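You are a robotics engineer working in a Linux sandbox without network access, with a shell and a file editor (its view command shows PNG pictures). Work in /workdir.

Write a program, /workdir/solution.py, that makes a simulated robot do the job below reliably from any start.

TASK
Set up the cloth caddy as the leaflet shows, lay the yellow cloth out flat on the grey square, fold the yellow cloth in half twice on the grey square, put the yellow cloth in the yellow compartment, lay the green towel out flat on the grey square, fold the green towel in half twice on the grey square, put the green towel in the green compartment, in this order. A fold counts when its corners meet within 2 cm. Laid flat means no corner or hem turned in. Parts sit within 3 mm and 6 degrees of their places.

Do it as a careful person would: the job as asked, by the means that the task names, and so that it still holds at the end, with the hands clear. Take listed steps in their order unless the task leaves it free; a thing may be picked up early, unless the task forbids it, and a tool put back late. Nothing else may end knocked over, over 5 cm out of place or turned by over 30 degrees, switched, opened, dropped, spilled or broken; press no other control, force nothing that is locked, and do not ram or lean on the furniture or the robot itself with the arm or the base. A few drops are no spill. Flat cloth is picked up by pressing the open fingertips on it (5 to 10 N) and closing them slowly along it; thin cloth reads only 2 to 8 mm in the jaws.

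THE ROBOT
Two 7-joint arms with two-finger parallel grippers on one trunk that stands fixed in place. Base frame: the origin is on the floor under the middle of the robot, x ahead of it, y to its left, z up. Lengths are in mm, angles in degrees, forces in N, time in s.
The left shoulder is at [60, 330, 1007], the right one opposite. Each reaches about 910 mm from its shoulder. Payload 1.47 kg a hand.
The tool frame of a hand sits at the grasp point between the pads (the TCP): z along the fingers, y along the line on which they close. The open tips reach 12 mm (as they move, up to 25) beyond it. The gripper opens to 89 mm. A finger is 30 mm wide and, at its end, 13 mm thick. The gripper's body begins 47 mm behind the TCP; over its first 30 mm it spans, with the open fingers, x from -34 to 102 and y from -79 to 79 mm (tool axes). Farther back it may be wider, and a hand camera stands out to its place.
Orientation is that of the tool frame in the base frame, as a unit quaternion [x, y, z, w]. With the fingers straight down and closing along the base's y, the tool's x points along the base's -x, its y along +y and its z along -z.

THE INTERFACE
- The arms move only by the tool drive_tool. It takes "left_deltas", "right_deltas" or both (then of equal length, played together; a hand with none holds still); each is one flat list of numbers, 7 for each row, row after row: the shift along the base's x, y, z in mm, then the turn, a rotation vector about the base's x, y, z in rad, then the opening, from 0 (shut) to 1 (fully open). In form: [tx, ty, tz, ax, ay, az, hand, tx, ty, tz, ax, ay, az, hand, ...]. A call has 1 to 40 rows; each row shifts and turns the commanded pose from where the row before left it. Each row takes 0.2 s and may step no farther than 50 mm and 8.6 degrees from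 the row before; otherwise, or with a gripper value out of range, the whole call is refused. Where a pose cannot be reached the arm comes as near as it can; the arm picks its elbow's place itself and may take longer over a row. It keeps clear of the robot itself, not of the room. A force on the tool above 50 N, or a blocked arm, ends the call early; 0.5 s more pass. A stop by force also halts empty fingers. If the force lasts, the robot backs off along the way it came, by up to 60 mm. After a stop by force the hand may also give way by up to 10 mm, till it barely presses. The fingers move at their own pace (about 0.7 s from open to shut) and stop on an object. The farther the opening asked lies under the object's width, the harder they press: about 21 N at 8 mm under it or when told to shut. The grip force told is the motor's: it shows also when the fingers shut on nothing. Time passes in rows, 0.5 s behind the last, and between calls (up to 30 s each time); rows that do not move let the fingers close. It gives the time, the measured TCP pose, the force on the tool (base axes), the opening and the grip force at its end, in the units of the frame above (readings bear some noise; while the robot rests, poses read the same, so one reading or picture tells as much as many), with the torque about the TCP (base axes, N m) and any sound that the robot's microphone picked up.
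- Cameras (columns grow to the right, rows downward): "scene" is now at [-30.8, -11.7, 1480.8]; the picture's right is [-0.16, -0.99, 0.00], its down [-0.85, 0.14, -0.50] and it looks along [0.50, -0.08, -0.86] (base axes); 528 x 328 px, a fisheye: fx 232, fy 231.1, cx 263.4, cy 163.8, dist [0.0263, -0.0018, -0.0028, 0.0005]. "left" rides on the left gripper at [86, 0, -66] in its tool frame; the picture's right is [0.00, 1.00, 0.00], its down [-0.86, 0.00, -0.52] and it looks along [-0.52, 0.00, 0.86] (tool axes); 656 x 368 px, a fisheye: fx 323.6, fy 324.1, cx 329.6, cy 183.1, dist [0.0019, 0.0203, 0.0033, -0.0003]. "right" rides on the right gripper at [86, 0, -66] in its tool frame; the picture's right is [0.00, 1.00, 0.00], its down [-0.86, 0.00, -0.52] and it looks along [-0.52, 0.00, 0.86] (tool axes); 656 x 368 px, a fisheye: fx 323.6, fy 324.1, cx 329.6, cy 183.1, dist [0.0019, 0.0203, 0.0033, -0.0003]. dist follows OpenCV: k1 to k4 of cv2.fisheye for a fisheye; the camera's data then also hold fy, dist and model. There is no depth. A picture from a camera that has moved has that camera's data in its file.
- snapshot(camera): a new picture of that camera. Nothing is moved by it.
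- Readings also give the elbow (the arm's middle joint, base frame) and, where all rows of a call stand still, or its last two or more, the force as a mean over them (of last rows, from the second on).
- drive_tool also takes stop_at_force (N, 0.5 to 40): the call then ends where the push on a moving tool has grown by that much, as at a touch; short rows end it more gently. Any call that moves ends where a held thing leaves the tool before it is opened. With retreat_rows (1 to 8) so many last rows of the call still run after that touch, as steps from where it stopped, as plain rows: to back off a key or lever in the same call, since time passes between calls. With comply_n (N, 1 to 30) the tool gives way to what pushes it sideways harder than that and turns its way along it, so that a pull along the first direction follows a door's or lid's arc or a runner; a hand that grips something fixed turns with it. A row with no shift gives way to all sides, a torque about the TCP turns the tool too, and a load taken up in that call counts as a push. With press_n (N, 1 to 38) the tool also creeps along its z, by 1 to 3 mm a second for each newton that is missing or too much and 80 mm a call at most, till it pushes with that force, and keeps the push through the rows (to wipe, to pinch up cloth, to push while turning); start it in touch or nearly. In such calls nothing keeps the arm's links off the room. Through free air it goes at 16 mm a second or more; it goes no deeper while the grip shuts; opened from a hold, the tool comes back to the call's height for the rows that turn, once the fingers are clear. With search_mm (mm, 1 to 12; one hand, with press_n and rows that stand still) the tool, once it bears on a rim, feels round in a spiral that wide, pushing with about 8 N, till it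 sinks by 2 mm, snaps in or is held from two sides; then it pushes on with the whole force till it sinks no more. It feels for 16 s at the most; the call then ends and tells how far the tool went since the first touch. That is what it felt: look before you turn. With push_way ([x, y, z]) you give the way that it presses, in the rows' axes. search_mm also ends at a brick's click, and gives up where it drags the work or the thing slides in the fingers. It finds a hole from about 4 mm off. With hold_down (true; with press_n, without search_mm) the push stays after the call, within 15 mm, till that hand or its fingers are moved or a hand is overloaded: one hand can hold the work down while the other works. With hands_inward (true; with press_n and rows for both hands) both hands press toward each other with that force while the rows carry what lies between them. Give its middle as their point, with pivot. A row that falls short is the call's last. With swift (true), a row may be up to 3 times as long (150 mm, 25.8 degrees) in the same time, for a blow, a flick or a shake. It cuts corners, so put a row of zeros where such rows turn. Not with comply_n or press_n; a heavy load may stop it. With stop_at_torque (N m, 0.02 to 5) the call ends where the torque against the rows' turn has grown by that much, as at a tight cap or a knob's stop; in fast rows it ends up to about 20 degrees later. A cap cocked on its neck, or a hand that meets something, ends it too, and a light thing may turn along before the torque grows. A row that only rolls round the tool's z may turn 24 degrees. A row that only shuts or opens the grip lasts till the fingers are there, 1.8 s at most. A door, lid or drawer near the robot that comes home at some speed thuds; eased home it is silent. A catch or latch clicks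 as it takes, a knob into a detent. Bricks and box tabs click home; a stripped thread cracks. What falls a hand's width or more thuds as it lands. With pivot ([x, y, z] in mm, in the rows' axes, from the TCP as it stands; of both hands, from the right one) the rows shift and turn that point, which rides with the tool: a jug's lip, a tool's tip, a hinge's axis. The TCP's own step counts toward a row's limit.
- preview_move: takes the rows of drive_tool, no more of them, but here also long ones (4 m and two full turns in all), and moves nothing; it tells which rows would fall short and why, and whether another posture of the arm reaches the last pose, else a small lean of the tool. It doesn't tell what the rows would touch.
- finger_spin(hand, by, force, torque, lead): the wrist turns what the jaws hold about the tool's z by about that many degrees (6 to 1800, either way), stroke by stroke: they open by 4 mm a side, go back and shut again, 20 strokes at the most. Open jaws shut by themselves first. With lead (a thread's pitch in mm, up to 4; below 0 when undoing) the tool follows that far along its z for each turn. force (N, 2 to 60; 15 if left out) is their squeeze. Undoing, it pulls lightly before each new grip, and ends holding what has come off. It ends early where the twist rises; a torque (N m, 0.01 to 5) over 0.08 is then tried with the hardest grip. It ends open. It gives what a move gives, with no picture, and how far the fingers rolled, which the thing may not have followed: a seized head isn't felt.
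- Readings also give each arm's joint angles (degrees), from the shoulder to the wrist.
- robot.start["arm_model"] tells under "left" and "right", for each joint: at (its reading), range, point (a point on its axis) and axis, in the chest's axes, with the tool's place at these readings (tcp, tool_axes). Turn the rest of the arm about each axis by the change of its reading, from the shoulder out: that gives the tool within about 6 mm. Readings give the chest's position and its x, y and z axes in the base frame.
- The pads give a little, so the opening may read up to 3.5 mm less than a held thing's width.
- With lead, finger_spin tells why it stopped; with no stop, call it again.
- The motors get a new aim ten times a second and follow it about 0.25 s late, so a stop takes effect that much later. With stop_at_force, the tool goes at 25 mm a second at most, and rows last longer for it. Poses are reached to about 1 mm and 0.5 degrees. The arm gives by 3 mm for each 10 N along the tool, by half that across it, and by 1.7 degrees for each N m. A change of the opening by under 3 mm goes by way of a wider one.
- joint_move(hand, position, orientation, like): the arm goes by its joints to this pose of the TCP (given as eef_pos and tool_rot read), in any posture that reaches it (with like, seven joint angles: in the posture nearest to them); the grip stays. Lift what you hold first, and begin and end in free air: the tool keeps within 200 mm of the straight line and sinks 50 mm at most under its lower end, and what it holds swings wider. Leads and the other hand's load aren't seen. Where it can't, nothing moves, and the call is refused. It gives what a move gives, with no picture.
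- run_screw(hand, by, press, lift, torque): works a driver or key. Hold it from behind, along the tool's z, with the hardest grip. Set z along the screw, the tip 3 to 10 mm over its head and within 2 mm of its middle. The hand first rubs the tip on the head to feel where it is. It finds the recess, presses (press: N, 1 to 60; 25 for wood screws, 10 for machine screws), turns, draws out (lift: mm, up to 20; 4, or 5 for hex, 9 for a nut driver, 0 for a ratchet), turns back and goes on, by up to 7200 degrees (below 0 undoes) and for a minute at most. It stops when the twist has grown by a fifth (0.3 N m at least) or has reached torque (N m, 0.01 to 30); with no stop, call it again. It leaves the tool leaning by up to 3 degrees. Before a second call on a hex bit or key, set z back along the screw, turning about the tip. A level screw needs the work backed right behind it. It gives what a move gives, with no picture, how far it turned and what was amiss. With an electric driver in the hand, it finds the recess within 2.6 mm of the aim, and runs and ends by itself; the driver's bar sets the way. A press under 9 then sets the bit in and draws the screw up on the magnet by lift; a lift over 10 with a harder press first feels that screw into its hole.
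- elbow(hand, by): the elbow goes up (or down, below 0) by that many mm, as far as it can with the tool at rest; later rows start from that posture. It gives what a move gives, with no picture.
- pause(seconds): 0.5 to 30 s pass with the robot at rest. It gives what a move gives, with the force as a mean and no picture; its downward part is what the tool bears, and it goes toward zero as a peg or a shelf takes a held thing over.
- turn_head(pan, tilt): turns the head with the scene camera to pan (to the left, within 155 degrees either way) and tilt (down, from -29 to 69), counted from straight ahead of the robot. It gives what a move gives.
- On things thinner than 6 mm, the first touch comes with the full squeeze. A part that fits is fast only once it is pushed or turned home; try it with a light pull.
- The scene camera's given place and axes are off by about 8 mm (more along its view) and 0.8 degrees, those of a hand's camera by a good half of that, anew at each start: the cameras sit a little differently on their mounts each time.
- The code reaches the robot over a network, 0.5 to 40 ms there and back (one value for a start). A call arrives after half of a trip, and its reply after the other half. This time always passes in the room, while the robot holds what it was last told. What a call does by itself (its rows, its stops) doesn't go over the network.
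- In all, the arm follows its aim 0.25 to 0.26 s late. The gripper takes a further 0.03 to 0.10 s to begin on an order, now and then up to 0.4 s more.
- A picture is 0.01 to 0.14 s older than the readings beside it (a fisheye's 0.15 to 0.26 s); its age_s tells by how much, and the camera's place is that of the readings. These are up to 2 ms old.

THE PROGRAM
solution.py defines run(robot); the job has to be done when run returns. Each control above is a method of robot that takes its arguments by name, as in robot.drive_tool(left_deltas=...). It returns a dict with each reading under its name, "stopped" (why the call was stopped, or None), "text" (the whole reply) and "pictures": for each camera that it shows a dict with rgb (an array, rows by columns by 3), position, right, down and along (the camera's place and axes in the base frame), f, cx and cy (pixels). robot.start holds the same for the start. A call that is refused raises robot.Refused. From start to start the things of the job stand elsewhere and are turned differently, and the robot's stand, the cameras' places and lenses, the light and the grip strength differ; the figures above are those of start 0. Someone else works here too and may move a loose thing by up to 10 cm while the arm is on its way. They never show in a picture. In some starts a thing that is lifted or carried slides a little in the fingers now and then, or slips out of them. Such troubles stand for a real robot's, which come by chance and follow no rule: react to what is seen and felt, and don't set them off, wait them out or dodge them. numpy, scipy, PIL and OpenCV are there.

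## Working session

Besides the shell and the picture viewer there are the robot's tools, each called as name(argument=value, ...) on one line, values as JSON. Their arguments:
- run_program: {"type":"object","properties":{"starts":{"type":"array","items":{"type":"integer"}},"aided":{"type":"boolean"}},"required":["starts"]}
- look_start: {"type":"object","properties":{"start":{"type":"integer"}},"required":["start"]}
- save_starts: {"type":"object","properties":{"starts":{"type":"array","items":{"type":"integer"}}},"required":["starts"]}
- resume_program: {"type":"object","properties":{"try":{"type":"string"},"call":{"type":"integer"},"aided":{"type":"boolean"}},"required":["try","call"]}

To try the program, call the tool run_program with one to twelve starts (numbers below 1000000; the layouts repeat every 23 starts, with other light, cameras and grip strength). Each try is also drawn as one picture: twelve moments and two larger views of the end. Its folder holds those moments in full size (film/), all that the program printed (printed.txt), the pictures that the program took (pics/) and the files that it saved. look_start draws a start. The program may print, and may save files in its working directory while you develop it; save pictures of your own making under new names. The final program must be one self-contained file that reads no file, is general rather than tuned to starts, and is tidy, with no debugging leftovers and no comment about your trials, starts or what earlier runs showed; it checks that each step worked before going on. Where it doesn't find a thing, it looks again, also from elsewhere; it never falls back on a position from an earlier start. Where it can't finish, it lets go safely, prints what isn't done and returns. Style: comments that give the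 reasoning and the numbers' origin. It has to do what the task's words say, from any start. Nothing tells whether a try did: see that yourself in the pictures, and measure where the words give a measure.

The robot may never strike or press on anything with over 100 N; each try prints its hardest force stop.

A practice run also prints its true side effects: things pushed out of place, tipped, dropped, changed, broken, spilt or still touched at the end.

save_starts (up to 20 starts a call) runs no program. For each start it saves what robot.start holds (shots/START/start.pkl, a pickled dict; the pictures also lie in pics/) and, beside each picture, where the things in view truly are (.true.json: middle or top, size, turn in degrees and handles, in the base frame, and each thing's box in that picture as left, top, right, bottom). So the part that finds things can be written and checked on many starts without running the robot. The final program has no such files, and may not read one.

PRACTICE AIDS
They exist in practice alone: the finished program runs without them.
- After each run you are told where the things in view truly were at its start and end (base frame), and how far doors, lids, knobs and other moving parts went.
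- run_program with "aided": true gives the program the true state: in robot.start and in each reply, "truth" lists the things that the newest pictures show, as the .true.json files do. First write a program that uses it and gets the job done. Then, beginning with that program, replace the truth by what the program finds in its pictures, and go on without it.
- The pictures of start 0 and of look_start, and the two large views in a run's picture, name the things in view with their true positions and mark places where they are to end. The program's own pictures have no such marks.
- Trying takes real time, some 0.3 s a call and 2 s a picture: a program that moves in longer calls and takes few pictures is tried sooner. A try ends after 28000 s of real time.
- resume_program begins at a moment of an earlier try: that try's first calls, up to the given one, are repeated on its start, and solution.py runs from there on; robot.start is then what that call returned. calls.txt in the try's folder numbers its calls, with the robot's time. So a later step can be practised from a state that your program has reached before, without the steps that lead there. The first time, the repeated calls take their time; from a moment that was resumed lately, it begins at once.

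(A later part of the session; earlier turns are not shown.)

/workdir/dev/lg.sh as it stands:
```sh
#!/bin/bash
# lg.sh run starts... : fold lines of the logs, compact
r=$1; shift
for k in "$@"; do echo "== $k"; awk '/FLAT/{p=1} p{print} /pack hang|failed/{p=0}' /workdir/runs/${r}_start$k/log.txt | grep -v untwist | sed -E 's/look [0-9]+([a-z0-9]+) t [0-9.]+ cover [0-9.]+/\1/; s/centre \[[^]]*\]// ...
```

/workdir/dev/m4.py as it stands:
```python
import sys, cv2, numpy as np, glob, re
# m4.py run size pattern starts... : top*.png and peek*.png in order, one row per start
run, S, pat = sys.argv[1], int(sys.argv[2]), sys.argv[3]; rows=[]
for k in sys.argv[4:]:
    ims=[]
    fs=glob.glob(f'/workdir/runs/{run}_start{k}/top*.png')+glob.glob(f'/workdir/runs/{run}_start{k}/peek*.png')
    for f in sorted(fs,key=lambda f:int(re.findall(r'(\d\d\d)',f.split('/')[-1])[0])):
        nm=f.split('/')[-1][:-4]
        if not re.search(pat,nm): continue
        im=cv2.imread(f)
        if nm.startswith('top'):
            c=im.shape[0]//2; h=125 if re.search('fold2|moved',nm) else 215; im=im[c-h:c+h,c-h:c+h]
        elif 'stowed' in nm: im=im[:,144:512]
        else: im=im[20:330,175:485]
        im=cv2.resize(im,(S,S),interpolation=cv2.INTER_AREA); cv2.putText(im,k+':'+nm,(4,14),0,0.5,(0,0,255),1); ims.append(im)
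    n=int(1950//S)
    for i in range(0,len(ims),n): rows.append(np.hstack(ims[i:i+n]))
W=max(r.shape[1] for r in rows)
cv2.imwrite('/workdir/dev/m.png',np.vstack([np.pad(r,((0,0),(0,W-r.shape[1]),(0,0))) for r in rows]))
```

```bash
cd /workdir; dev/lg.sh 024 0 4 8 1 5 9 2 6 10 3 7 11 | sed -E 's/fold1 fill [0-9.]+ seams [0-9]+ oblong//; s/VARIANT \{[^}]*\}//; s/pinch 46 \[[^]]*\]|pinch 54 \[[^]]*\]//; s/seams/s/; s/oblong//'; grep -h STOP runs/024_start*/log.txt; python3 dev/m4.py 024 260 'fold2|stowed' 0 4 8 1 5 9; cp dev/m.png dev/m_a.png; python3 dev/m4.py 024 260 'fold2|stowed' 2 6 10 3 7 11
```

```text
== 0
 yellow 145.6  hang 2.8 2.5  [279.8, 139.3, 140.7]  pinch 62 [13.2, 4.5] hang 13.2 4.5 fold2 fill 1.2 s 285  [178.9, 152.6, 174.1] scoop right 66 dz -5.19 open 11.5 8.9 pack hang [8.9] 
 green 368.0  hang 4.8 4.8  [283.3, 142.3, 141.3]  pinch 62 [14.0, 12.6] hang 13.5 11.5 fold2 fill 1.12 s 662  [150.5, 142.0, 171.7] scoop right 66 dz -0.54 open 16.8 16.3 pack hang [15.8] 
== 4
 yellow 194.5  hang 2.3 2.3  [275.4, 137.5, 139.7]  pinch 62 [3.1, 4.0] hang 3.1 4.0 fold2 fill 1.24 s 764  [177.1, 170.2, 162.9] SHORT 131 left SHORT 133 left scoop right 58 dz -2.91 open 7.8 4.7 pack hang [4.3] 
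 green 369.8  hang 4.3 4.3  [281.2, 139.9, 141.2]  pinch 62 [9.4, 9.0] hang 9.1 8.8 fold2 fill 1.15 s 615  [153.0, 152.0, 90.0] scoop right 58 dz 2.01 open 13.0 12.6 pack hang [12.1] 
== 8
 yellow 241.5  hang 2.6 2.9  [276.9, 136.8, 139.8]  pinch 62 [4.8, 4.7] hang 4.0 4.7 fold2 fill 1.19 s 522  [153.2, 150.2, 86.1] scoop right 76 dz -7.86 open 12.5 12.1 pack hang [11.3] 
 green 416.3  hang 4.5 4.3  [281.2, 141.6, 141.9]  pinch 62 [12.0, 8.7] hang 11.6 8.4 fold2 fill 1.11 s 385  [149.8, 144.2, 177.5] scoop right 76 dz -3.1 open 17.4 16.8 pack hang [15.9] 
== 1
 yellow 196.9  hang 2.3 2.4  [280.8, 138.9, 140.8]  pinch 76 [8.0, 4.1] hang 7.2 4.1 fold2 fill 1.06 s 275  [137.7, 136.4, 177.1] scoop right 58 dz -3.01 open 6.1 4.0 pack hang [4.0] 
 green 369.4  hang 4.9 4.4  [285.9, 140.8, 140.9]  pinch 76 [10.0, 10.6] hang 9.4 10.5 fold2 fill 1.09 s 20  [146.8, 143.9, 175.6] scoop right 58 dz 2.21 open 14.6 13.3 pack hang [12.3] 
== 5
 yellow 198.3  hang 2.4 2.5  [276.4, 137.8, 140.0]  pinch 76 [4.0, 4.5] hang 4.0 3.9 fold2 fill 1.11 s 120  [152.5, 140.1, 178.4] scoop right 76 dz -7.76 open 13.9 13.1 pack hang [13.1] 
 green 404.5  hang 4.4 4.4  [281.8, 143.2, 140.0]  pinch 76 [10.0, 9.5] hang 10.0 9.3 fold2 fill 1.08 s 2  [146.0, 142.0, 0.0] scoop right 76 dz -2.8 open 15.3 13.5 pack hang [13.5] 
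== 9
 yellow 272.8  hang 2.3 2.6  [279.4, 139.4, 140.1]  pinch 76 [5.5, 3.7] hang 5.5 3.7 fold2 fill 1.08 s 0  [140.4, 137.4, 90.7] scoop right 66 dz -5.19 open 8.7 5.8 pack hang [5.4] 
 green 446.5  hang 4.3 4.0  [280.8, 141.4, 141.0]  pinch 76 [8.4, 8.4] hang 8.1 8.0 fold2 fill 1.15 s 328  [156.5, 145.8, 169.5] scoop right 66 dz 0.46 open 16.8 14.9 pack hang [14.0] 
== 2
 yellow 153.6  hang 2.7 2.3  [276.8, 139.1, 138.8]  pinch 62 [12.3, 3.6] hang 12.3 3.7 fold2 fill 1.17 s 322  [166.1, 147.6, 175.9] scoop right 76 dz -7.66 open 4.8 4.5 pack hang [4.5] 
 green 311.2  hang 4.4 4.4  [281.8, 142.0, 141.0]  pinch 62 [10.1, 8.8] hang 9.2 8.4 STOP 194 stopped in row 3 (right hand): the arm was blocked; the commanded pose is now the measured one fold2 fill 1.12 s 723  [154.3, 148.4, 88.4] scoop right 76 dz -2.6 open 17.8 17.1 pack hang [17.1] 
== 6
 yellow 198.2  hang 3.3 2.2  [276.7, 139.1, 139.9]  pinch 62 [12.2, 4.4] hang 12.2 4.4 fold2 fill 1.15 s 278  [168.8, 152.6, 0.9] scoop right 66 dz -4.79 open 6.2 3.8 pack hang [3.8] 
 green 367.4  hang 4.3 4.4  [285.1, 140.8, 139.8]  pinch 62 [10.9, 8.9] hang 8.6 8.3 fold2 fill 1.12 s 369  [154.7, 143.6, 0.3] scoop right 66 dz 0.55 open 16.5 12.6 pack hang [12.2] 
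== 10
 yellow 148.4  hang 2.4 2.4  [279.5, 138.6, 139.4]  pinch 62 [12.7, 4.3] hang 12.7 4.3 fold2 fill 1.18 s 395  [177.3, 150.8, 175.0] scoop right 58 dz -3.31 open 3.6 3.6 pack hang [3.6] 
 green 335.6  hang 4.6 4.3  [280.8, 141.3, 140.0]  pinch 62 [9.3, 9.7] hang 8.8 9.7 fold2 fill 1.09 s 203  [149.6, 141.2, 8.0] scoop right 58 dz 2.21 open 14.0 13.1 pack hang [13.1] 
== 3
 yellow 143.4  hang 3.1 2.6  [279.8, 138.1, 140.6]  pinch right 62 [5.0] pinch left 62 [12.3] hang 12.7 4.8 fold2 fill 1.23 s 486  [179.6, 164.6, 0.0] scoop right 66 dz -4.99 open 12.6 12.1 pack hang [12.1] 
 green 324.5  hang 4.4 4.4  [285.9, 140.3, 140.6]  pinch right 62 [9.0] pinch left 62 [13.1] hang 13.1 8.7 fold2 fill 1.13 s 357  [155.2, 144.7, 175.8] scoop right 66 dz 0.06 open 21.5 18.6 pack hang [17.8] 
== 7
 yellow 232.2  hang 2.3 2.5  [278.9, 138.0, 139.4]  pinch right 62 [3.5] pinch left 62 [12.2] hang 12.4 3.5 fold2 fill 1.19 s 292  [179.4, 153.6, 175.5] SHORT 157 left scoop right 58 dz -3.01 open 3.4 3.2 pack hang [3.2] 
 green 404.5  hang 4.3 4.3  [281.7, 141.9, 141.2]  pinch right 62 [9.1] pinch left 62 [11.5] hang 11.5 8.7 fold2 fill 1.12 s 406  [149.5, 143.9, 172.3] scoop right 58 dz 2.31 open 14.4 13.7 pack hang [12.7] 
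== 11
 yellow 410.9  hang 2.3 2.3  [276.2, 138.0, 139.4]  pinch right 62 [4.2] pinch left 62 [12.6] hang 12.6 4.2 fold2 fill 1.15 s 588  [166.1, 157.1, 2.7] scoop right 76 dz -7.86 open 11.8 10.6 pack hang [7.2] 
 green 581.7  hang 4.5 4.1  [281.3, 145.1, 141.1]  pinch right 62 [10.1] pinch left 62 [9.9] hang 9.7 9.7 fold2 fill 1.07 s 92  [149.5, 142.6, 6.8] scoop right 76 dz -3.2 open 17.1 16.2 pack hang [15.6] 
   STOP 42 stopped in row 2 (left hand): the held thing left the tool; the commanded pose is now the measured one
   STOP 194 stopped in row 3 (right hand): the arm was blocked; the commanded pose is now the measured one
   STOP 91 stopped in row 9 (left hand): the force on the tool passed its limit at 56 N (the readings are from after the stop); the commanded pose is now the measured one
```

View /workdir/dev/m_a.png

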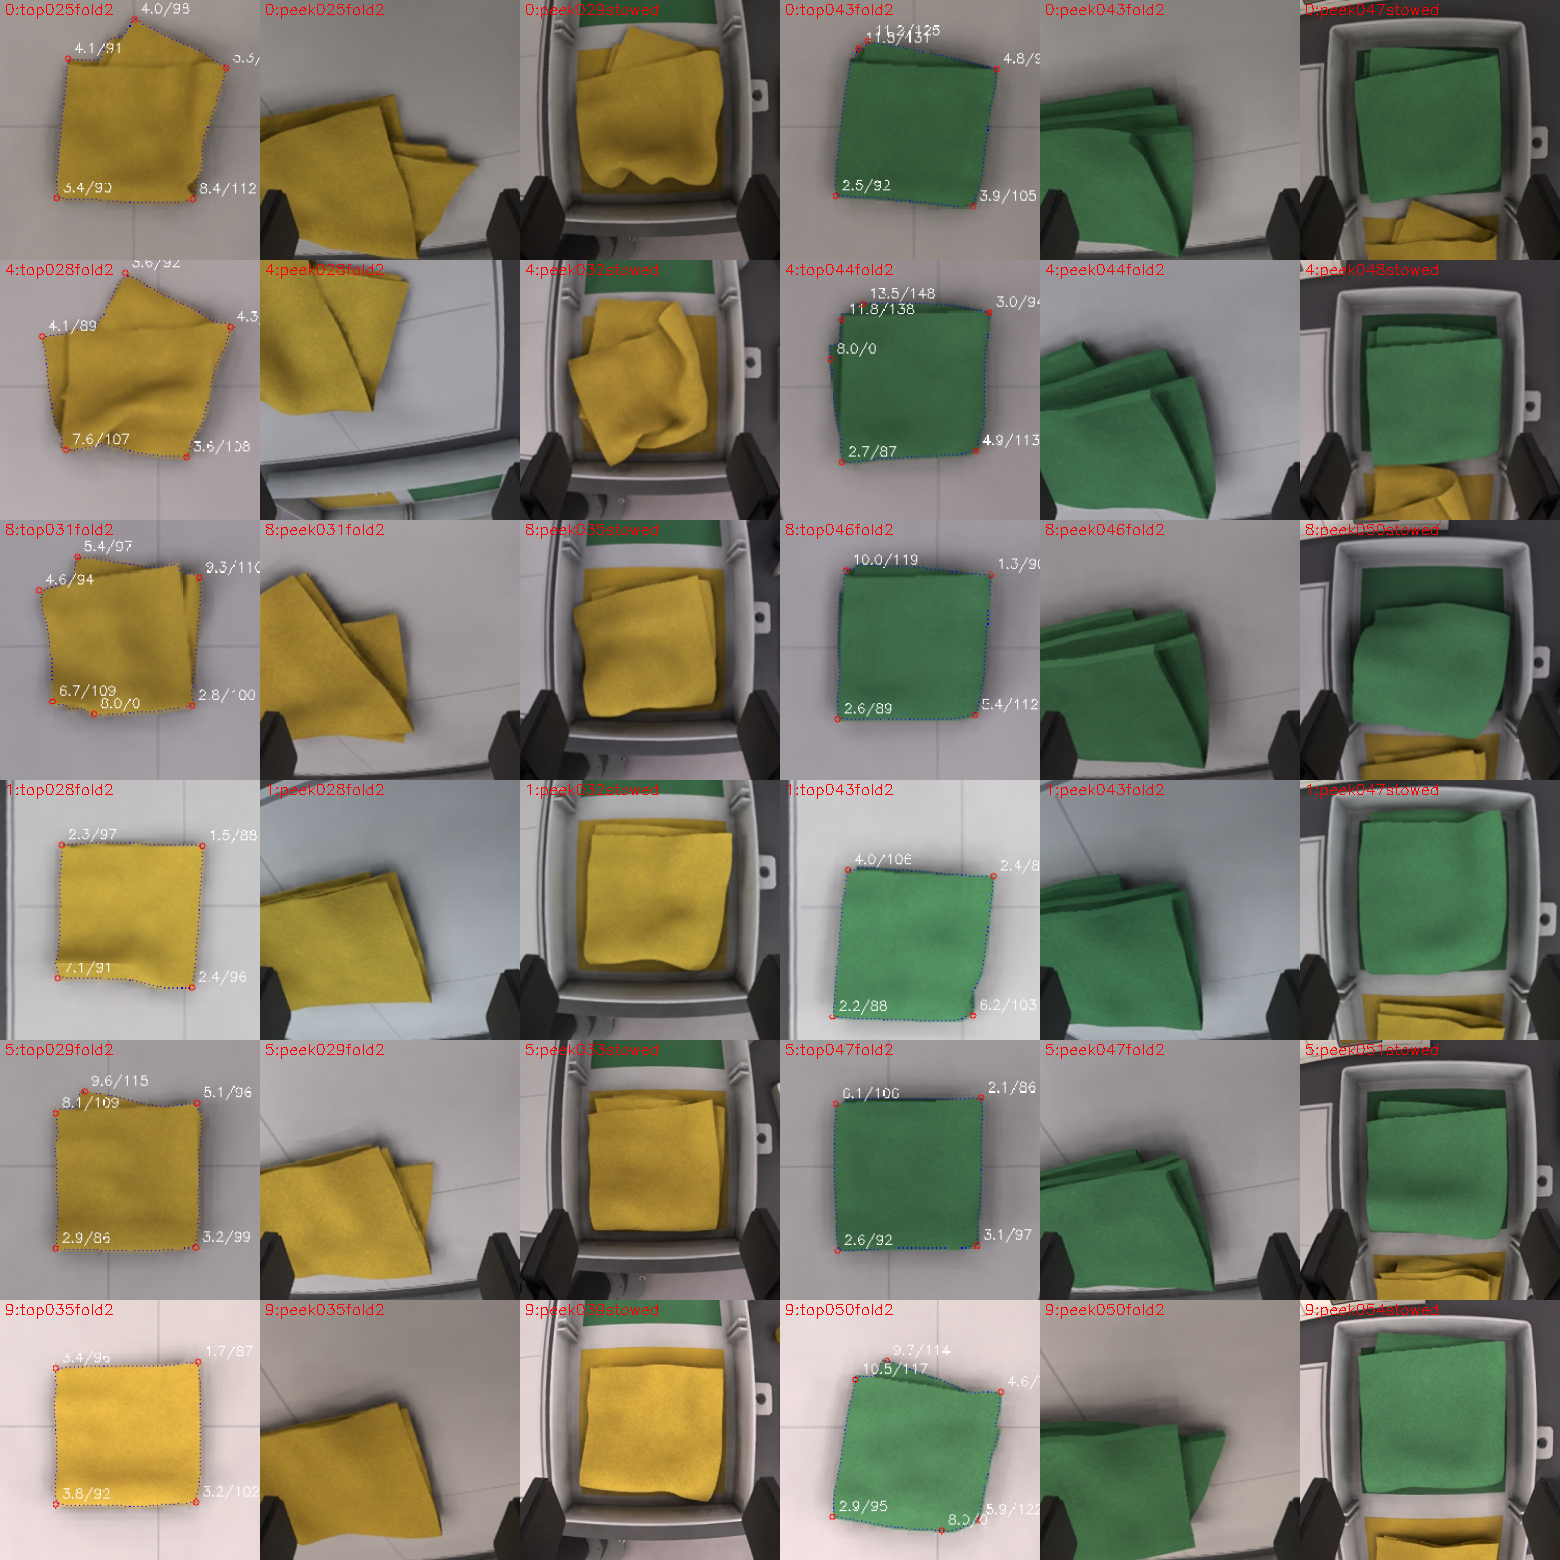

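View /workdir/dev/m.png

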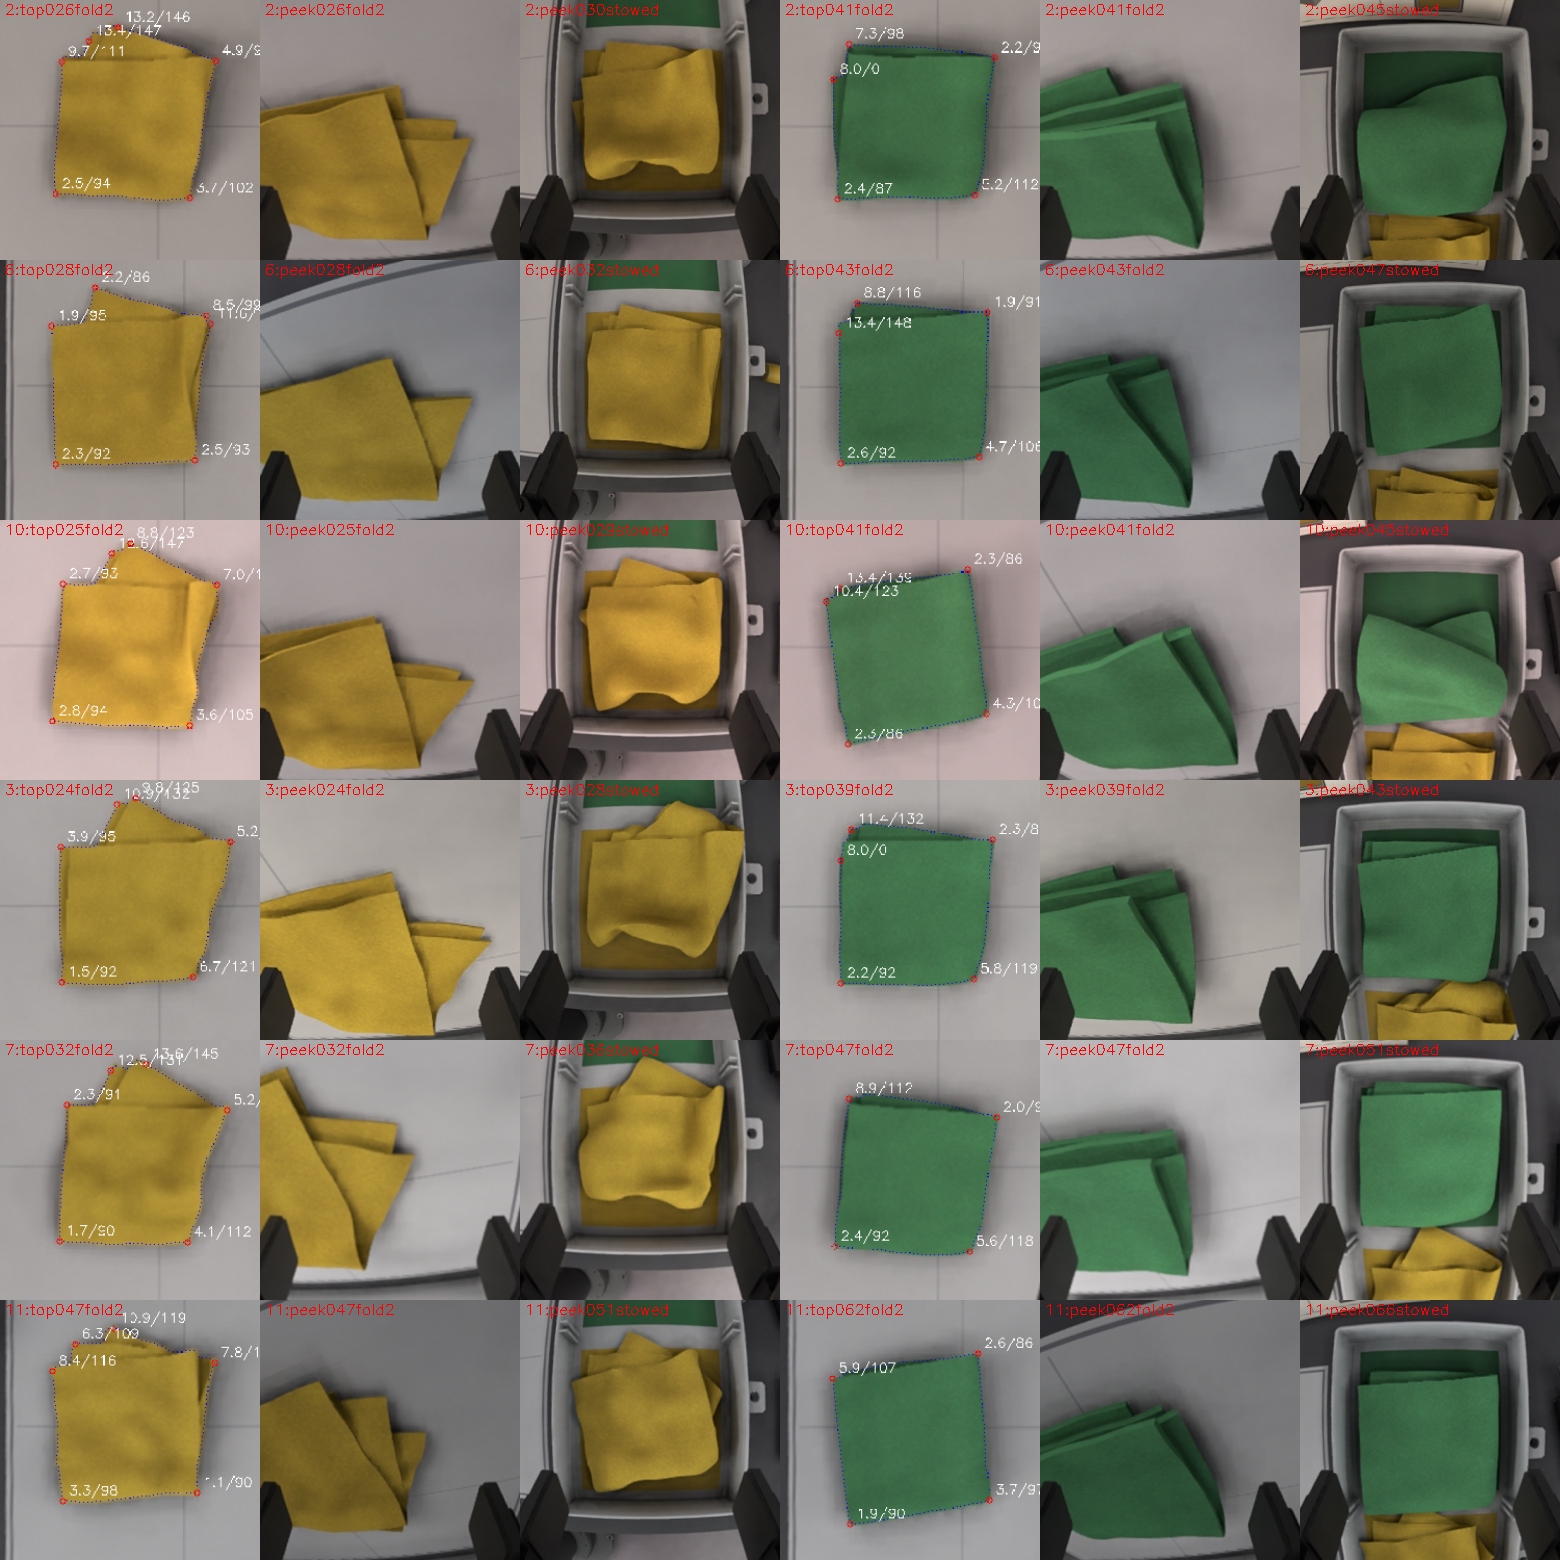

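```bash
cd /workdir; ls; ls src dev runs; wc -l src/*.py; cat dev/mk.sh
```

```text
__pycache__
dev
pics
runs
shots
solution.py
src
start0
dev:
args.txt
base.py
cal.py
cl.py
cl2.py
cl3.py
cl4.py
cl5.py
e1.py
e10.py
e11.py
e2.py
e3.py
e4.py
e5.py
e6.py
e7.py
e8.py
e9.py
kin.py
lg.sh
lib.py
m.png
m2.py
m3.py
m4.py
m_a.png
mk.sh
mont.py
o
scenes0.png
scenes1.png
summ.py
t.png
t1.py
t2.png
t2.py
t3.py
t4.py
t5.py
t6.py
t7.py
t8.py
t9.py
tc.py
v1.py
v2.py
v3.py
v4.py
v5.py
vis.py
xs.py

runs:
003_start0
004_start0
005_start0
005_start1
005_start3
005_start4
006_start0
006_start1
006_start2
006_start3
006_start4
006_start5
006_start6
006_start7
007_start0
007_start1
007_start15
007_start2
007_start22
007_start5
007_start6
007_start7
008_start0
008_start1
008_start2
008_start3
008_start4
008_start5
008_start6
008_start7
009_start0
009_start1
009_start2
009_start3
009_start4
009_start5
009_start6
009_start7
010_start0
010_start1
010_start2
010_start3
010_start4
010_start5
010_start6
010_start7
011_start5
012_start0
012_start1
012_start10
012_start11
012_start2
012_start3
012_start4
012_start5
012_start6
012_start7
012_start8
012_start9
013_start0
014_start0
014_start1
014_start10
014_start11
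014_start2
014_start3
014_start4
014_start5
014_start6
014_start7
014_start8
014_start9
015_start0
015_start1
015_start10
015_start11
015_start2
015_start3
015_start4
015_start5
015_start6
015_start7
015_start8
015_start9
016_start0
016_start1
016_start10
016_start11
016_start2
016_start3
016_start4
016_start5
016_start6
016_start7
016_start8
016_start9
017_start23
017_start24
017_start25
017_start28
017_start29
017_start30
017_start31
017_start32
017_start36
017_start38
017_start40
017_start43
018_start0
019_start23
019_start24
019_start25
019_start31
019_start40
019_start43
020_start43
020_start48
020_start51
020_start52
020_start53
020_start61
021_start0
021_start1
022_start0
022_start1
022_start10
022_start11
022_start2
022_start3
022_start4
022_start5
022_start6
022_start7
022_start8
022_start9
023_start0
023_start1
023_start10
023_start11
023_start2
023_start3
023_start4
023_start5
023_start6
023_start7
023_start8
023_start9
024_start0
024_start1
024_start10
024_start11
024_start2
024_start3
024_start4
024_start5
024_start6
024_start7
024_start8
024_start9
999_start0
999_start10
999_start11
999_start2
999_start3
999_start4
999_start5
999_start6
999_start7
999_start8

src:
m_caddy.py
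m_cloth.py
m_ins.py
m_servo.py
p1_motion.py
p2_vision.py
p3_caddy.py
p4_cloth.py
p5_fold.py
x_stow.py
   14 src/m_caddy.py
   21 src/m_cloth.py
   42 src/m_ins.py
   24 src/m_servo.py
  292 src/p1_motion.py
  185 src/p2_vision.py
  396 src/p3_caddy.py
  452 src/p4_cloth.py
   62 src/p5_fold.py
   55 src/x_stow.py
 1543 total
#!/bin/bash
cat "$@" > /workdir/solution.py
python3 -m pyflakes /workdir/solution.py 2>/dev/null || python3 -c "import ast;ast.parse(open('/workdir/solution.py').read())"
```

```bash
cd /workdir/src; cat p1_motion.py p2_vision.py
```

```text
"""Sets up the cloth caddy, then flattens, folds twice and stows the yellow cloth and the green towel.

Lengths are in mm, angles in degrees, forces in N. Places are in the base frame, except that heights
are counted from the table top. "Near" and "far" are along x, as the robot sees them.
"""
from dataclasses import dataclass
from itertools import permutations

import cv2
import numpy as np
from scipy import ndimage as ndi
from scipy.optimize import least_squares
from scipy.spatial.transform import Rotation as Rot
import pickle  #D
LOG = open('log.txt', 'a')  #D
def log(*a): print(*[np.round(x, 1).tolist() if isinstance(x, np.ndarray) else round(float(x), 2) if isinstance(x, (float, np.floating)) else x for x in a], file=LOG, flush=True)  #D

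L, R = 'left', 'right'
BOTH = (L, R)
SIDE = {L: 1, R: -1}
OTHER = {L: R, R: L}

# From the robot's description.
SHOULDER = {L: (60, 330), R: (60, -330)}
FULL_OPENING = 89
TIP = 24.4                  # the shut fingertips reach this far beyond the TCP, pressed lightly
CAMERA = (86, 0, -66)       # the hand camera's place in the tool frame
CAMERA_LEAN = 29            # with the tool leaning so, the camera looks about straight down
# From its joint axes: the wrist lies this far behind the TCP, and at table height it can be
# this far from the shoulder with a little to spare.
WRIST, WRIST_REACH = 290, 706
DESK_HEIGHT = 740           # a standard desk; only the first guess, the survey feels the real height


class Failed(Exception):
    """A step could not be done, even after trying again."""


# ---------------------------------------------------------------- geometry

def vec(*numbers):
    return np.array(numbers, float)


UP = vec(0, 0, 1)


def norm(v):
    return np.linalg.norm(v, axis=-1)


def unit(v):
    return v / (norm(v) + 1e-12)


def at(p, z):
    """The point above p at height z."""
    return vec(p[0], p[1], z)


def heading(angle):
    return vec(np.cos(np.radians(angle)), np.sin(np.radians(angle)))


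def bearing(v):
    return float(np.degrees(np.arctan2(v[1], v[0])))


def wrap(angle, period=360):
    return (angle + period / 2) % period - period / 2


def cross(a, b):
    return a[..., 0] * b[..., 1] - a[..., 1] * b[..., 0]


def azimuth(hand, p):
    return bearing(p[:2] - SHOULDER[hand])


def radius(hand, p):
    return float(norm(p[:2] - SHOULDER[hand]))


def attitude(yaw, lean=0.0, way=0.0):
    """A hand's attitude as three numbers that can be added and interpolated.

    The fingers point down and close across the bearing yaw, toward which the camera looks; then
    they are swung out by lean toward the bearing way. The yaw is never wrapped, since the wrist's
    stop must not be crossed: it lies where the camera looks straight away from the shoulder.
    """
    return np.r_[yaw, lean * heading(way)]


def easy_yaw(hand, p, yaw, period=360):
    """The equal of yaw that keeps the wrist nearest the middle of its range at p."""
    middle = 180 + azimuth(hand, p)
    return middle + wrap(yaw - middle, period)


def rotation(a):
    return (Rot.from_rotvec(np.radians([a[2], -a[1], 0])) * Rot.from_euler('z', a[0], degrees=True)
            * Rot.from_quat([0, 1, 0, 0]))


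def attitude_of(rot, near_yaw):
    fingers = rot.apply(UP)
    a = attitude(0, np.degrees(np.arccos(np.clip(-fingers[2], -1, 1))), bearing(fingers))
    a[0] = near_yaw + wrap(-bearing((rotation(a).inv() * rot).apply([1, 0, 0])) - near_yaw)
    return a


def tips_at(p, a):
    """The pose (TCP, attitude) that puts the end of the fingers at p."""
    return p - TIP * rotation(a).apply(UP), a


def camera_over(p, height, yaw=180, more_lean=0):
    """The pose (TCP, attitude) from which the hand camera looks down on p."""
    a = attitude(yaw, CAMERA_LEAN + more_lean, yaw + 180)
    return at(p, height) - rotation(a).apply(CAMERA), a


def swung(pose, pivot, axis, angle):
    """The pose (TCP, attitude) turned by angle about an axis through pivot."""
    turn = Rot.from_rotvec(np.radians(angle) * axis)
    return pivot + turn.apply(pose[0] - pivot), attitude_of(turn * rotation(pose[1]), pose[1][0])


def lean_to_reach(hand, p, way):
    """The least lean toward way that brings the wrist within reach for fingers at p."""
    for lean in range(0, 33, 2):
        if radius(hand, p[:2] - WRIST * np.sin(np.radians(lean)) * heading(way)) < WRIST_REACH:
            return lean
    return 90


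# A waiting hand hangs in front of its shoulder, clear of the table and of the other arm.
PARK = {L: (vec(430, 400, 260), attitude(190)), R: (vec(430, -400, 260), attitude(170))}


# ---------------------------------------------------------------- motion

class Arms:
    """Turns waypoints into rows for drive_tool and keeps each hand's aim: p, a and jaw (in mm)."""

    def __init__(self, robot):
        self.robot, self.last = robot, robot.start
        self.level = DESK_HEIGHT
        self.mount = {camera: np.zeros(6) for camera in (L, R, 'scene')}
        self.p, self.a, self.jaw = {}, {}, {}
        self.calls = self.shots = 0  #D
        for hand in BOTH:
            # The last joint tells how far the wrist is wound up.
            wound = SIDE[hand] * self.last[hand + '_joint angles'][6]
            self.a[hand] = attitude(180 + azimuth(hand, self.place(hand)) + wound)
            self.jaw[hand] = FULL_OPENING
            self.sync(hand)

    def place(self, hand):
        return np.array(self.last[hand + '_eef_pos']) - self.level * UP

    def turned(self, hand):
        return Rot.from_quat(self.last[hand + '_tool_rot'])

    def opening(self, hand):
        return self.last[hand + '_opening']

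    def holds(self, hand):
        """Empty jaws read 0; the thinnest thing here, one layer of cloth, reads 2."""
        return self.jaw[hand] == 0 and self.opening(hand) > 0.8

    def sync(self, hand):
        self.p[hand] = self.place(hand)
        self.a[hand] = attitude_of(self.turned(hand), self.a[hand][0])

    def view(self, camera):
        reply = self.robot.snapshot(camera=camera)
        self.calls += 1; self.shots += 1; self.truth = {t['name']: t for t in reply.get('truth', [])}  #D
        pickle.dump(dict(pic=reply['pictures'][camera], level=self.level, mount=self.mount[camera], truth=self.truth, last={k: v for k, v in self.last.items() if k not in ('pictures', 'truth')}), open(f'snap_{self.shots:03d}_{camera}.pkl', 'wb'))  #D
        return View(reply['pictures'][camera], self.level, self.mount[camera])

    def rows(self, rows, expect=True, **options):
        """Plays {hand: rows}. True if they ran to their end and the hands arrived."""
        for first in range(0, len(next(iter(rows.values()))), 40):
            deltas = {hand + '_deltas': np.ravel(rows[hand][first:first + 40]).astype(float).tolist() for hand in rows}
            self.last = self.robot.drive_tool(**deltas, **options)
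            self.calls += 1  #D
            if 'sound' in self.last['text'].lower() or 'heard' in self.last['text'].lower(): log('   SOUND', [l for l in self.last['text'].split('\n') if 'sound' in l.lower() or 'heard' in l.lower()])  #D
            if self.last['stopped']:
                if 'as much as was asked' not in self.last['stopped']: log('   STOP', self.calls, self.last['stopped'])  #D
                break
        arrived = not self.last['stopped']
        for hand in rows:
            off = np.degrees((self.turned(hand) * rotation(self.a[hand]).inv()).magnitude())
            short = norm(self.place(hand) - self.p[hand]) > 12 or off > 3
            if expect and short and not self.last['stopped'] and 'press_n' not in options: log('   SHORT', self.calls, hand, self.p[hand], self.a[hand], self.place(hand), off, self.last[hand + '_joint angles'])  #D
            if short or self.last['stopped'] or 'press_n' in options:
                self.sync(hand)
            arrived &= not short
        return arrived

    def path(self, waypoints, step=48, turn=8.3, wait=0, **options):
        """Goes through waypoints {hand: (p, a, jaw)}; what is None or left out stays as it is.

        step and turn are the most for one row, just under drive_tool's limits; wait adds still rows.
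        """
        hands = [hand for hand in BOTH if any(hand in w for w in waypoints)]
        rows = {hand: [] for hand in hands}
        for w in waypoints:
            goal = {}
            for hand in hands:
                given = (*w.get(hand, ()), None, None, None)
                now = (self.p[hand], self.a[hand], self.jaw[hand])
                goal[hand] = [old if new is None else new for old, new in zip(now, given)]
            n = max(1, *(int(np.ceil(norm(goal[hand][0] - self.p[hand]) / step - 1e-6)) for hand in hands))
            while True:
                turns = {}
                for hand in hands:
                    stages = [rotation(a) for a in np.linspace(self.a[hand], goal[hand][1], n + 1)]
                    turns[hand] = [(b * a.inv()).as_rotvec() for a, b in zip(stages, stages[1:])]
                most = np.degrees(norm(np.array(list(turns.values()))).max())
                if most <= turn:
                    break
                n = max(n + 1, int(n * most / turn))
            for hand in hands:
                p, a, jaw = goal[hand]
                rows[hand] += [[*(p - self.p[hand]) / n, *t, jaw / FULL_OPENING] for t in turns[hand]]
                self.p[hand], self.a[hand], self.jaw[hand] = p, a, jaw
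        for hand in hands:
            rows[hand] += [[0] * 6 + [self.jaw[hand] / FULL_OPENING]] * wait
        return self.rows(rows, **options)

    def move(self, hand, p=None, a=None, jaw=None, **options):
        return self.path([{hand: (p, a, jaw)}], **options)

    def rise(self, hands, by, **options):
        return self.path([{hand: (self.p[hand] + by * UP,) for hand in hands}], **options)

    def lift_off(self, hands, by, force):
        """Rises from a push. The outstretched arm gives by up to 0.9 mm a newton, so its aim is read anew."""
        self.path([{hand: (self.p[hand] + (by + 0.9 * force) * UP,) for hand in hands}], wait=1, expect=False)
        for hand in hands:
            self.sync(hand)

    def grip(self, hands, jaw):
        self.path([{hand: (None, None, jaw) for hand in hands}])

    def settle(self, hand, p, a, jaw=None):
        """Goes to a pose and takes out what the arm missed it by, down to its steps of about 1 mm."""
        arrived = self.move(hand, p, a, jaw, wait=2)
        for _ in range(3):
            if not arrived or norm(self.place(hand) - p) < 1:
                break
            self.sync(hand)
            arrived = self.move(hand, p, a, wait=1)
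        return arrived

    def press(self, hand, force, rows=4, **options):
        still = [0] * 6 + [self.jaw[hand] / FULL_OPENING]
        self.rows({hand: [still] * rows}, press_n=force, push_way=[0, 0, -1], **options)

    def feel(self, hand, p, a, force):
        """Presses the shut fingertips on what should be at p and returns the height found."""
        self.path([{hand: (*tips_at(p + 50 * UP, a), 0)}, {hand: tips_at(p + 20 * UP, a)}], wait=1)
        self.move(hand, *tips_at(p - 7 * UP, a), step=2.5, stop_at_force=3)
        if self.last['stopped']:
            self.press(hand, force)
        height = (self.place(hand) + TIP * self.turned(hand).apply(UP))[2]
        log('   feel', p, height, self.last[hand + '_ft_force'])  #D
        self.lift_off([hand], 30, force)
        return height

    def look(self, hand, p, height, yaw=180, more_lean=0):
        """A hand's picture of p from above; the still rows outlast the picture's lag of 0.26 s."""
        jaw = 0 if self.holds(hand) else FULL_OPENING
        self.path([{hand: (*camera_over(p, height, yaw, more_lean), jaw), OTHER[hand]: PARK[OTHER[hand]]}], wait=3)
        return self.view(hand)

    def untwist(self, hand):
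        """Long turns can leave the elbow swung aside, where the arm soon runs out of reach."""
        joints = self.last[hand + '_joint angles']
        if abs(joints[2]) > 50 or abs(joints[4]) > 75:
            plain = [azimuth(hand, self.p[hand]), 10, 0, 100, 0, 60, 0]
            try:
                self.last = self.robot.joint_move(hand=hand, position=(self.p[hand] + self.level * UP).tolist(),
                                                  orientation=rotation(self.a[hand]).as_quat().tolist(), like=plain)
            except self.robot.Refused:
                log('   untwist refused', hand, joints)  #D
                return
            self.calls += 1; log('   untwist', hand, joints, self.last[hand + '_joint angles'])  #D
            self.sync(hand)


# ---------------------------------------------------------------- pictures

class View:
    """A picture with its fisheye camera; mount corrects the camera's place (mm) and axes (degrees)."""

    def __init__(self, picture, level, mount):
        self.picture, self.rgb = picture, np.asarray(picture['rgb'])
        axes = Rot.from_matrix(np.array([picture['right'], picture['down'], picture['along']], float).T)
        self.eye = np.array(picture['position']) - level * UP + axes.apply(mount[:3])
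        self.axes = (axes * Rot.from_rotvec(np.radians(mount[3:]))).as_matrix()
        self.focal, self.centre = vec(picture['f'], picture['fy']), vec(picture['cx'], picture['cy'])

    def bend(self, angle):
        return angle * np.polyval([*self.picture['dist'][::-1], 1], angle * angle)

    def project(self, points):
        q = (points - self.eye) @ self.axes
        r = norm(q[..., :2]) + 1e-9
        angle = np.minimum(np.arctan2(r, q[..., 2]), 1.7)   # the lens model holds only in front
        return q[..., :2] * (self.bend(angle) / r)[..., None] * self.focal + self.centre

    def ray(self, pixels):
        d = (pixels - self.centre) / self.focal
        angle = r = norm(d) + 1e-9
        for _ in range(6):
            angle = angle - (self.bend(angle) - r)
        return np.concatenate([d * (np.sin(angle) / r)[..., None], np.cos(angle)[..., None]], -1) @ self.axes.T

    def onto(self, pixels, z):
        """Where the pixels' rays meet the height z, as x and y."""
        d = self.ray(pixels)
        return (self.eye + d * ((z - self.eye[2]) / d[..., 2])[..., None])[..., :2]

    def shows(self, pixels):
        return np.all((pixels > 4) & (pixels < np.array(self.rgb.shape[1::-1]) - 5), -1)

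    def sample(self, image, xy, z):
        pixels = self.project(np.dstack([xy, np.full(xy.shape[:2], z)])).astype(np.float32)
        return cv2.remap(image, pixels[..., 0], pixels[..., 1], cv2.INTER_LINEAR)

    def plan(self, image, grid, z):
        """The image as seen straight from above, true to scale for things at height z."""
        return self.sample(image, grid.points, z)

    def whiteness(self):
        """Brightness, less twice the colour: high for the square, the caddy and the divider."""
        rgb = self.rgb.astype(np.float32)
        return np.maximum(2 * rgb.min(-1) - rgb.max(-1), 0)

    def chroma(self, colour):
        """Mixes in proportion across an edge, so it places edges well; but it varies with the light."""
        r, g, b = np.moveaxis(self.rgb.astype(np.float32), -1, 0)
        return (r + g) / 2 - b if colour == 'yellow' else g - (r + b) / 2

    def colourness(self, colour):
        """About 1 on the colour and 0 off it, in light or shade: ratios, scaled by the cloths' own."""
        r, g, b = np.moveaxis(cv2.GaussianBlur(self.rgb, (0, 0), 0.7).astype(np.float32), -1, 0)
        if colour == 'yellow':
            return np.where((g > 0.62 * r) & (r > 0.95 * g), (np.minimum(r, 1.2 * g) - b) / (r + 12), 0) / 0.8
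        return (g - np.maximum(r, 0.9 * b)) / (g + 10) / 0.42

    def edge(self, image, starts, z, way, reach):
        """The pixels where the image falls most steeply along way, within reach of each start."""
        t = np.arange(-reach, reach + 0.1, 0.25)
        profiles = self.sample(image, starts[:, None] + t[:, None] * way, z)
        fall = -ndi.gaussian_filter1d(profiles, 3, axis=1, order=1, mode='nearest')
        k, each = np.clip(fall.argmax(1), 1, len(t) - 2), np.arange(len(starts))
        before, peak, after = fall[each, k - 1], fall[each, k], fall[each, k + 1]
        shift = t[k] + 0.125 * (before - after) / np.minimum(before - 2 * peak + after, -1e-6)
        pixels = self.project(np.c_[starts + shift[:, None] * way, np.full(len(starts), z)])
        peak *= self.shows(pixels) & (np.abs(shift) < reach - 1)
        return pixels[peak > 0.55 * max(np.percentile(peak, 90), 2 * np.median(np.abs(fall)))]


class Grid:
    """The places of a plan's pixels: up is +x, left is +y."""

    def __init__(self, centre, half, mm=1.0):
        self.centre, self.mm = centre[:2], mm
        self.half = np.round(np.broadcast_to(half, 2) / mm).astype(int)
        rows, columns = np.indices(2 * self.half + 1)
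        self.points = self.xy(np.dstack([columns, rows]))

    def xy(self, pixels):
        return self.centre - (pixels[..., ::-1] - self.half) * self.mm

    def blobs(self, mask, least, most=np.inf):
        """The mask's connected parts with an area (mm2) in that range, each as a mask."""
        labels, _ = ndi.label(mask)
        areas = np.bincount(labels.ravel()) * self.mm ** 2
        return [labels == k for k in range(1, len(areas)) if least < areas[k] < most]

    def middle(self, mask):
        return self.points[mask].mean(0)


def oblong(points):
    """The smallest rectangle round the points: its middle, length, width and bearing."""
    middle, (a, b), angle = cv2.minAreaRect(points.astype(np.float32))
    return vec(*middle), max(a, b), min(a, b), angle + 90 * (b > a)


# ---------------------------------------------------------------- the square, and the cameras' mounts

SQUARE = 175    # half the grey square's side, as measured in the pictures


def spot_square(view, near, reach):
    """The middle of the square: the place that is bright just inside all four sides, dark outside."""
    grid = Grid(near, np.add(reach, SQUARE + 30), 2.5)
    plan = np.log(view.plan(view.whiteness(), grid, 0) + 10)
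    slack = view.eye[2] / 40    # an uncalibrated camera's errors grow with its distance
    inner, outer, band = (int(mm / grid.mm) for mm in (SQUARE - slack, SQUARE + slack, 1.6 * SQUARE))
    contrasts = []
    for axis in (0, 1):
        bands = ndi.uniform_filter1d(ndi.uniform_filter1d(plan, 4, axis), band, 1 - axis)
        contrasts += [np.roll(bands, way * inner, axis) - np.roll(bands, way * outer, axis) for way in (1, -1)]
    score = np.min(contrasts, 0) + np.mean(contrasts, 0)
    score[np.any(np.abs(grid.points - near) > reach, -1)] = 0
    return grid.points.reshape(-1, 2)[score.argmax()] if score.max() > 0.6 else None


def fit_mounts(pictures, centre, level):
    """Finds the hand cameras' mounting errors, such that all pictures show one and the same square.

    The unknowns: the square's x, y, turn and half side, then six for each camera.
    """
    def view(x, hand, picture):
        return View(picture, level, x[4:10] if hand == L else x[10:])

    def misses(x):
        out = [(view(x, hand, picture).onto(pixels, 0) - x[:2]) @ heading(x[2] + side) - x[3]
               for hand, picture, side, pixels in seen]
        # A weak pull toward no error, at about three times the errors that the description gives.
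        return np.r_[np.concatenate(out), x[4:] / np.tile([12, 12, 12, 1.5, 1.5, 1.5], 2)]

    x = np.r_[centre, 0, SQUARE, np.zeros(12)]
    for reach in (22, 6, 3):
        seen = []
        for hand, picture in pictures:
            v = view(x, hand, picture)
            for side in (0, 90, 180, 270):
                out, along = heading(x[2] + side), heading(x[2] + side + 90)
                starts = x[:2] + out * x[3] + np.linspace(-160, 160, 33)[:, None] * along
                seen.append((hand, picture, side, v.edge(v.whiteness(), starts, 0, out, reach)))
        fit = least_squares(misses, x, loss='cauchy', f_scale=reach / 6, x_scale='jac')
        x = fit.x
    log('mounts', np.round(x, 2).tolist(), np.median(np.abs(fit.fun)), len(fit.fun))  #D
    return x, np.median(np.abs(fit.fun))


def scene_views(arms):
    """Pictures of the whole table with the hands out of the way, the head turned anew for each."""
    arms.path([PARK], wait=2)
    yield arms.view('scene')
    for pan in (0, -25, 25):
        arms.robot.turn_head(pan=pan, tilt=55)
        arms.robot.pause(seconds=0.5)
        yield arms.view('scene')


def survey(arms):
    """Finds the square and the table's height, and calibrates the hand cameras on the square."""
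    for scene in scene_views(arms):
        square = spot_square(scene, vec(600, 0), (250, 450))
        if square is not None:
            square = spot_square(arms.look(L, square, 440), square, 50)
        if square is None:
            continue
        arms.path([PARK])
        arms.level += arms.feel(R, at(square - (60, 60), 0), attitude(200), 4)
        log('level', arms.level)  #D
        for hand in BOTH:
            arms.sync(hand)
        # High and low, slanted and turned both ways: so each error shows differently.
        poses = ((-140, 140, 140, 0, 0), (-40, 60, 330, 65, -22), (110, 140, 230, 0, -22), (0, 0, 440, 0, 0), (-60, 90, 330, -80, -10))
        pictures = [(hand, arms.look(hand, square + (x, SIDE[hand] * y), z, 180 + SIDE[hand] * turn, lean).picture)
                    for hand in (R, L) for x, y, z, turn, lean in poses[hand == L:]]
        x, miss = fit_mounts(pictures, square, arms.level)
        if miss < 0.8:
            arms.mount.update({L: x[4:10], R: x[10:]})
            return x[:2]
    raise Failed('the grey square was not found')
```

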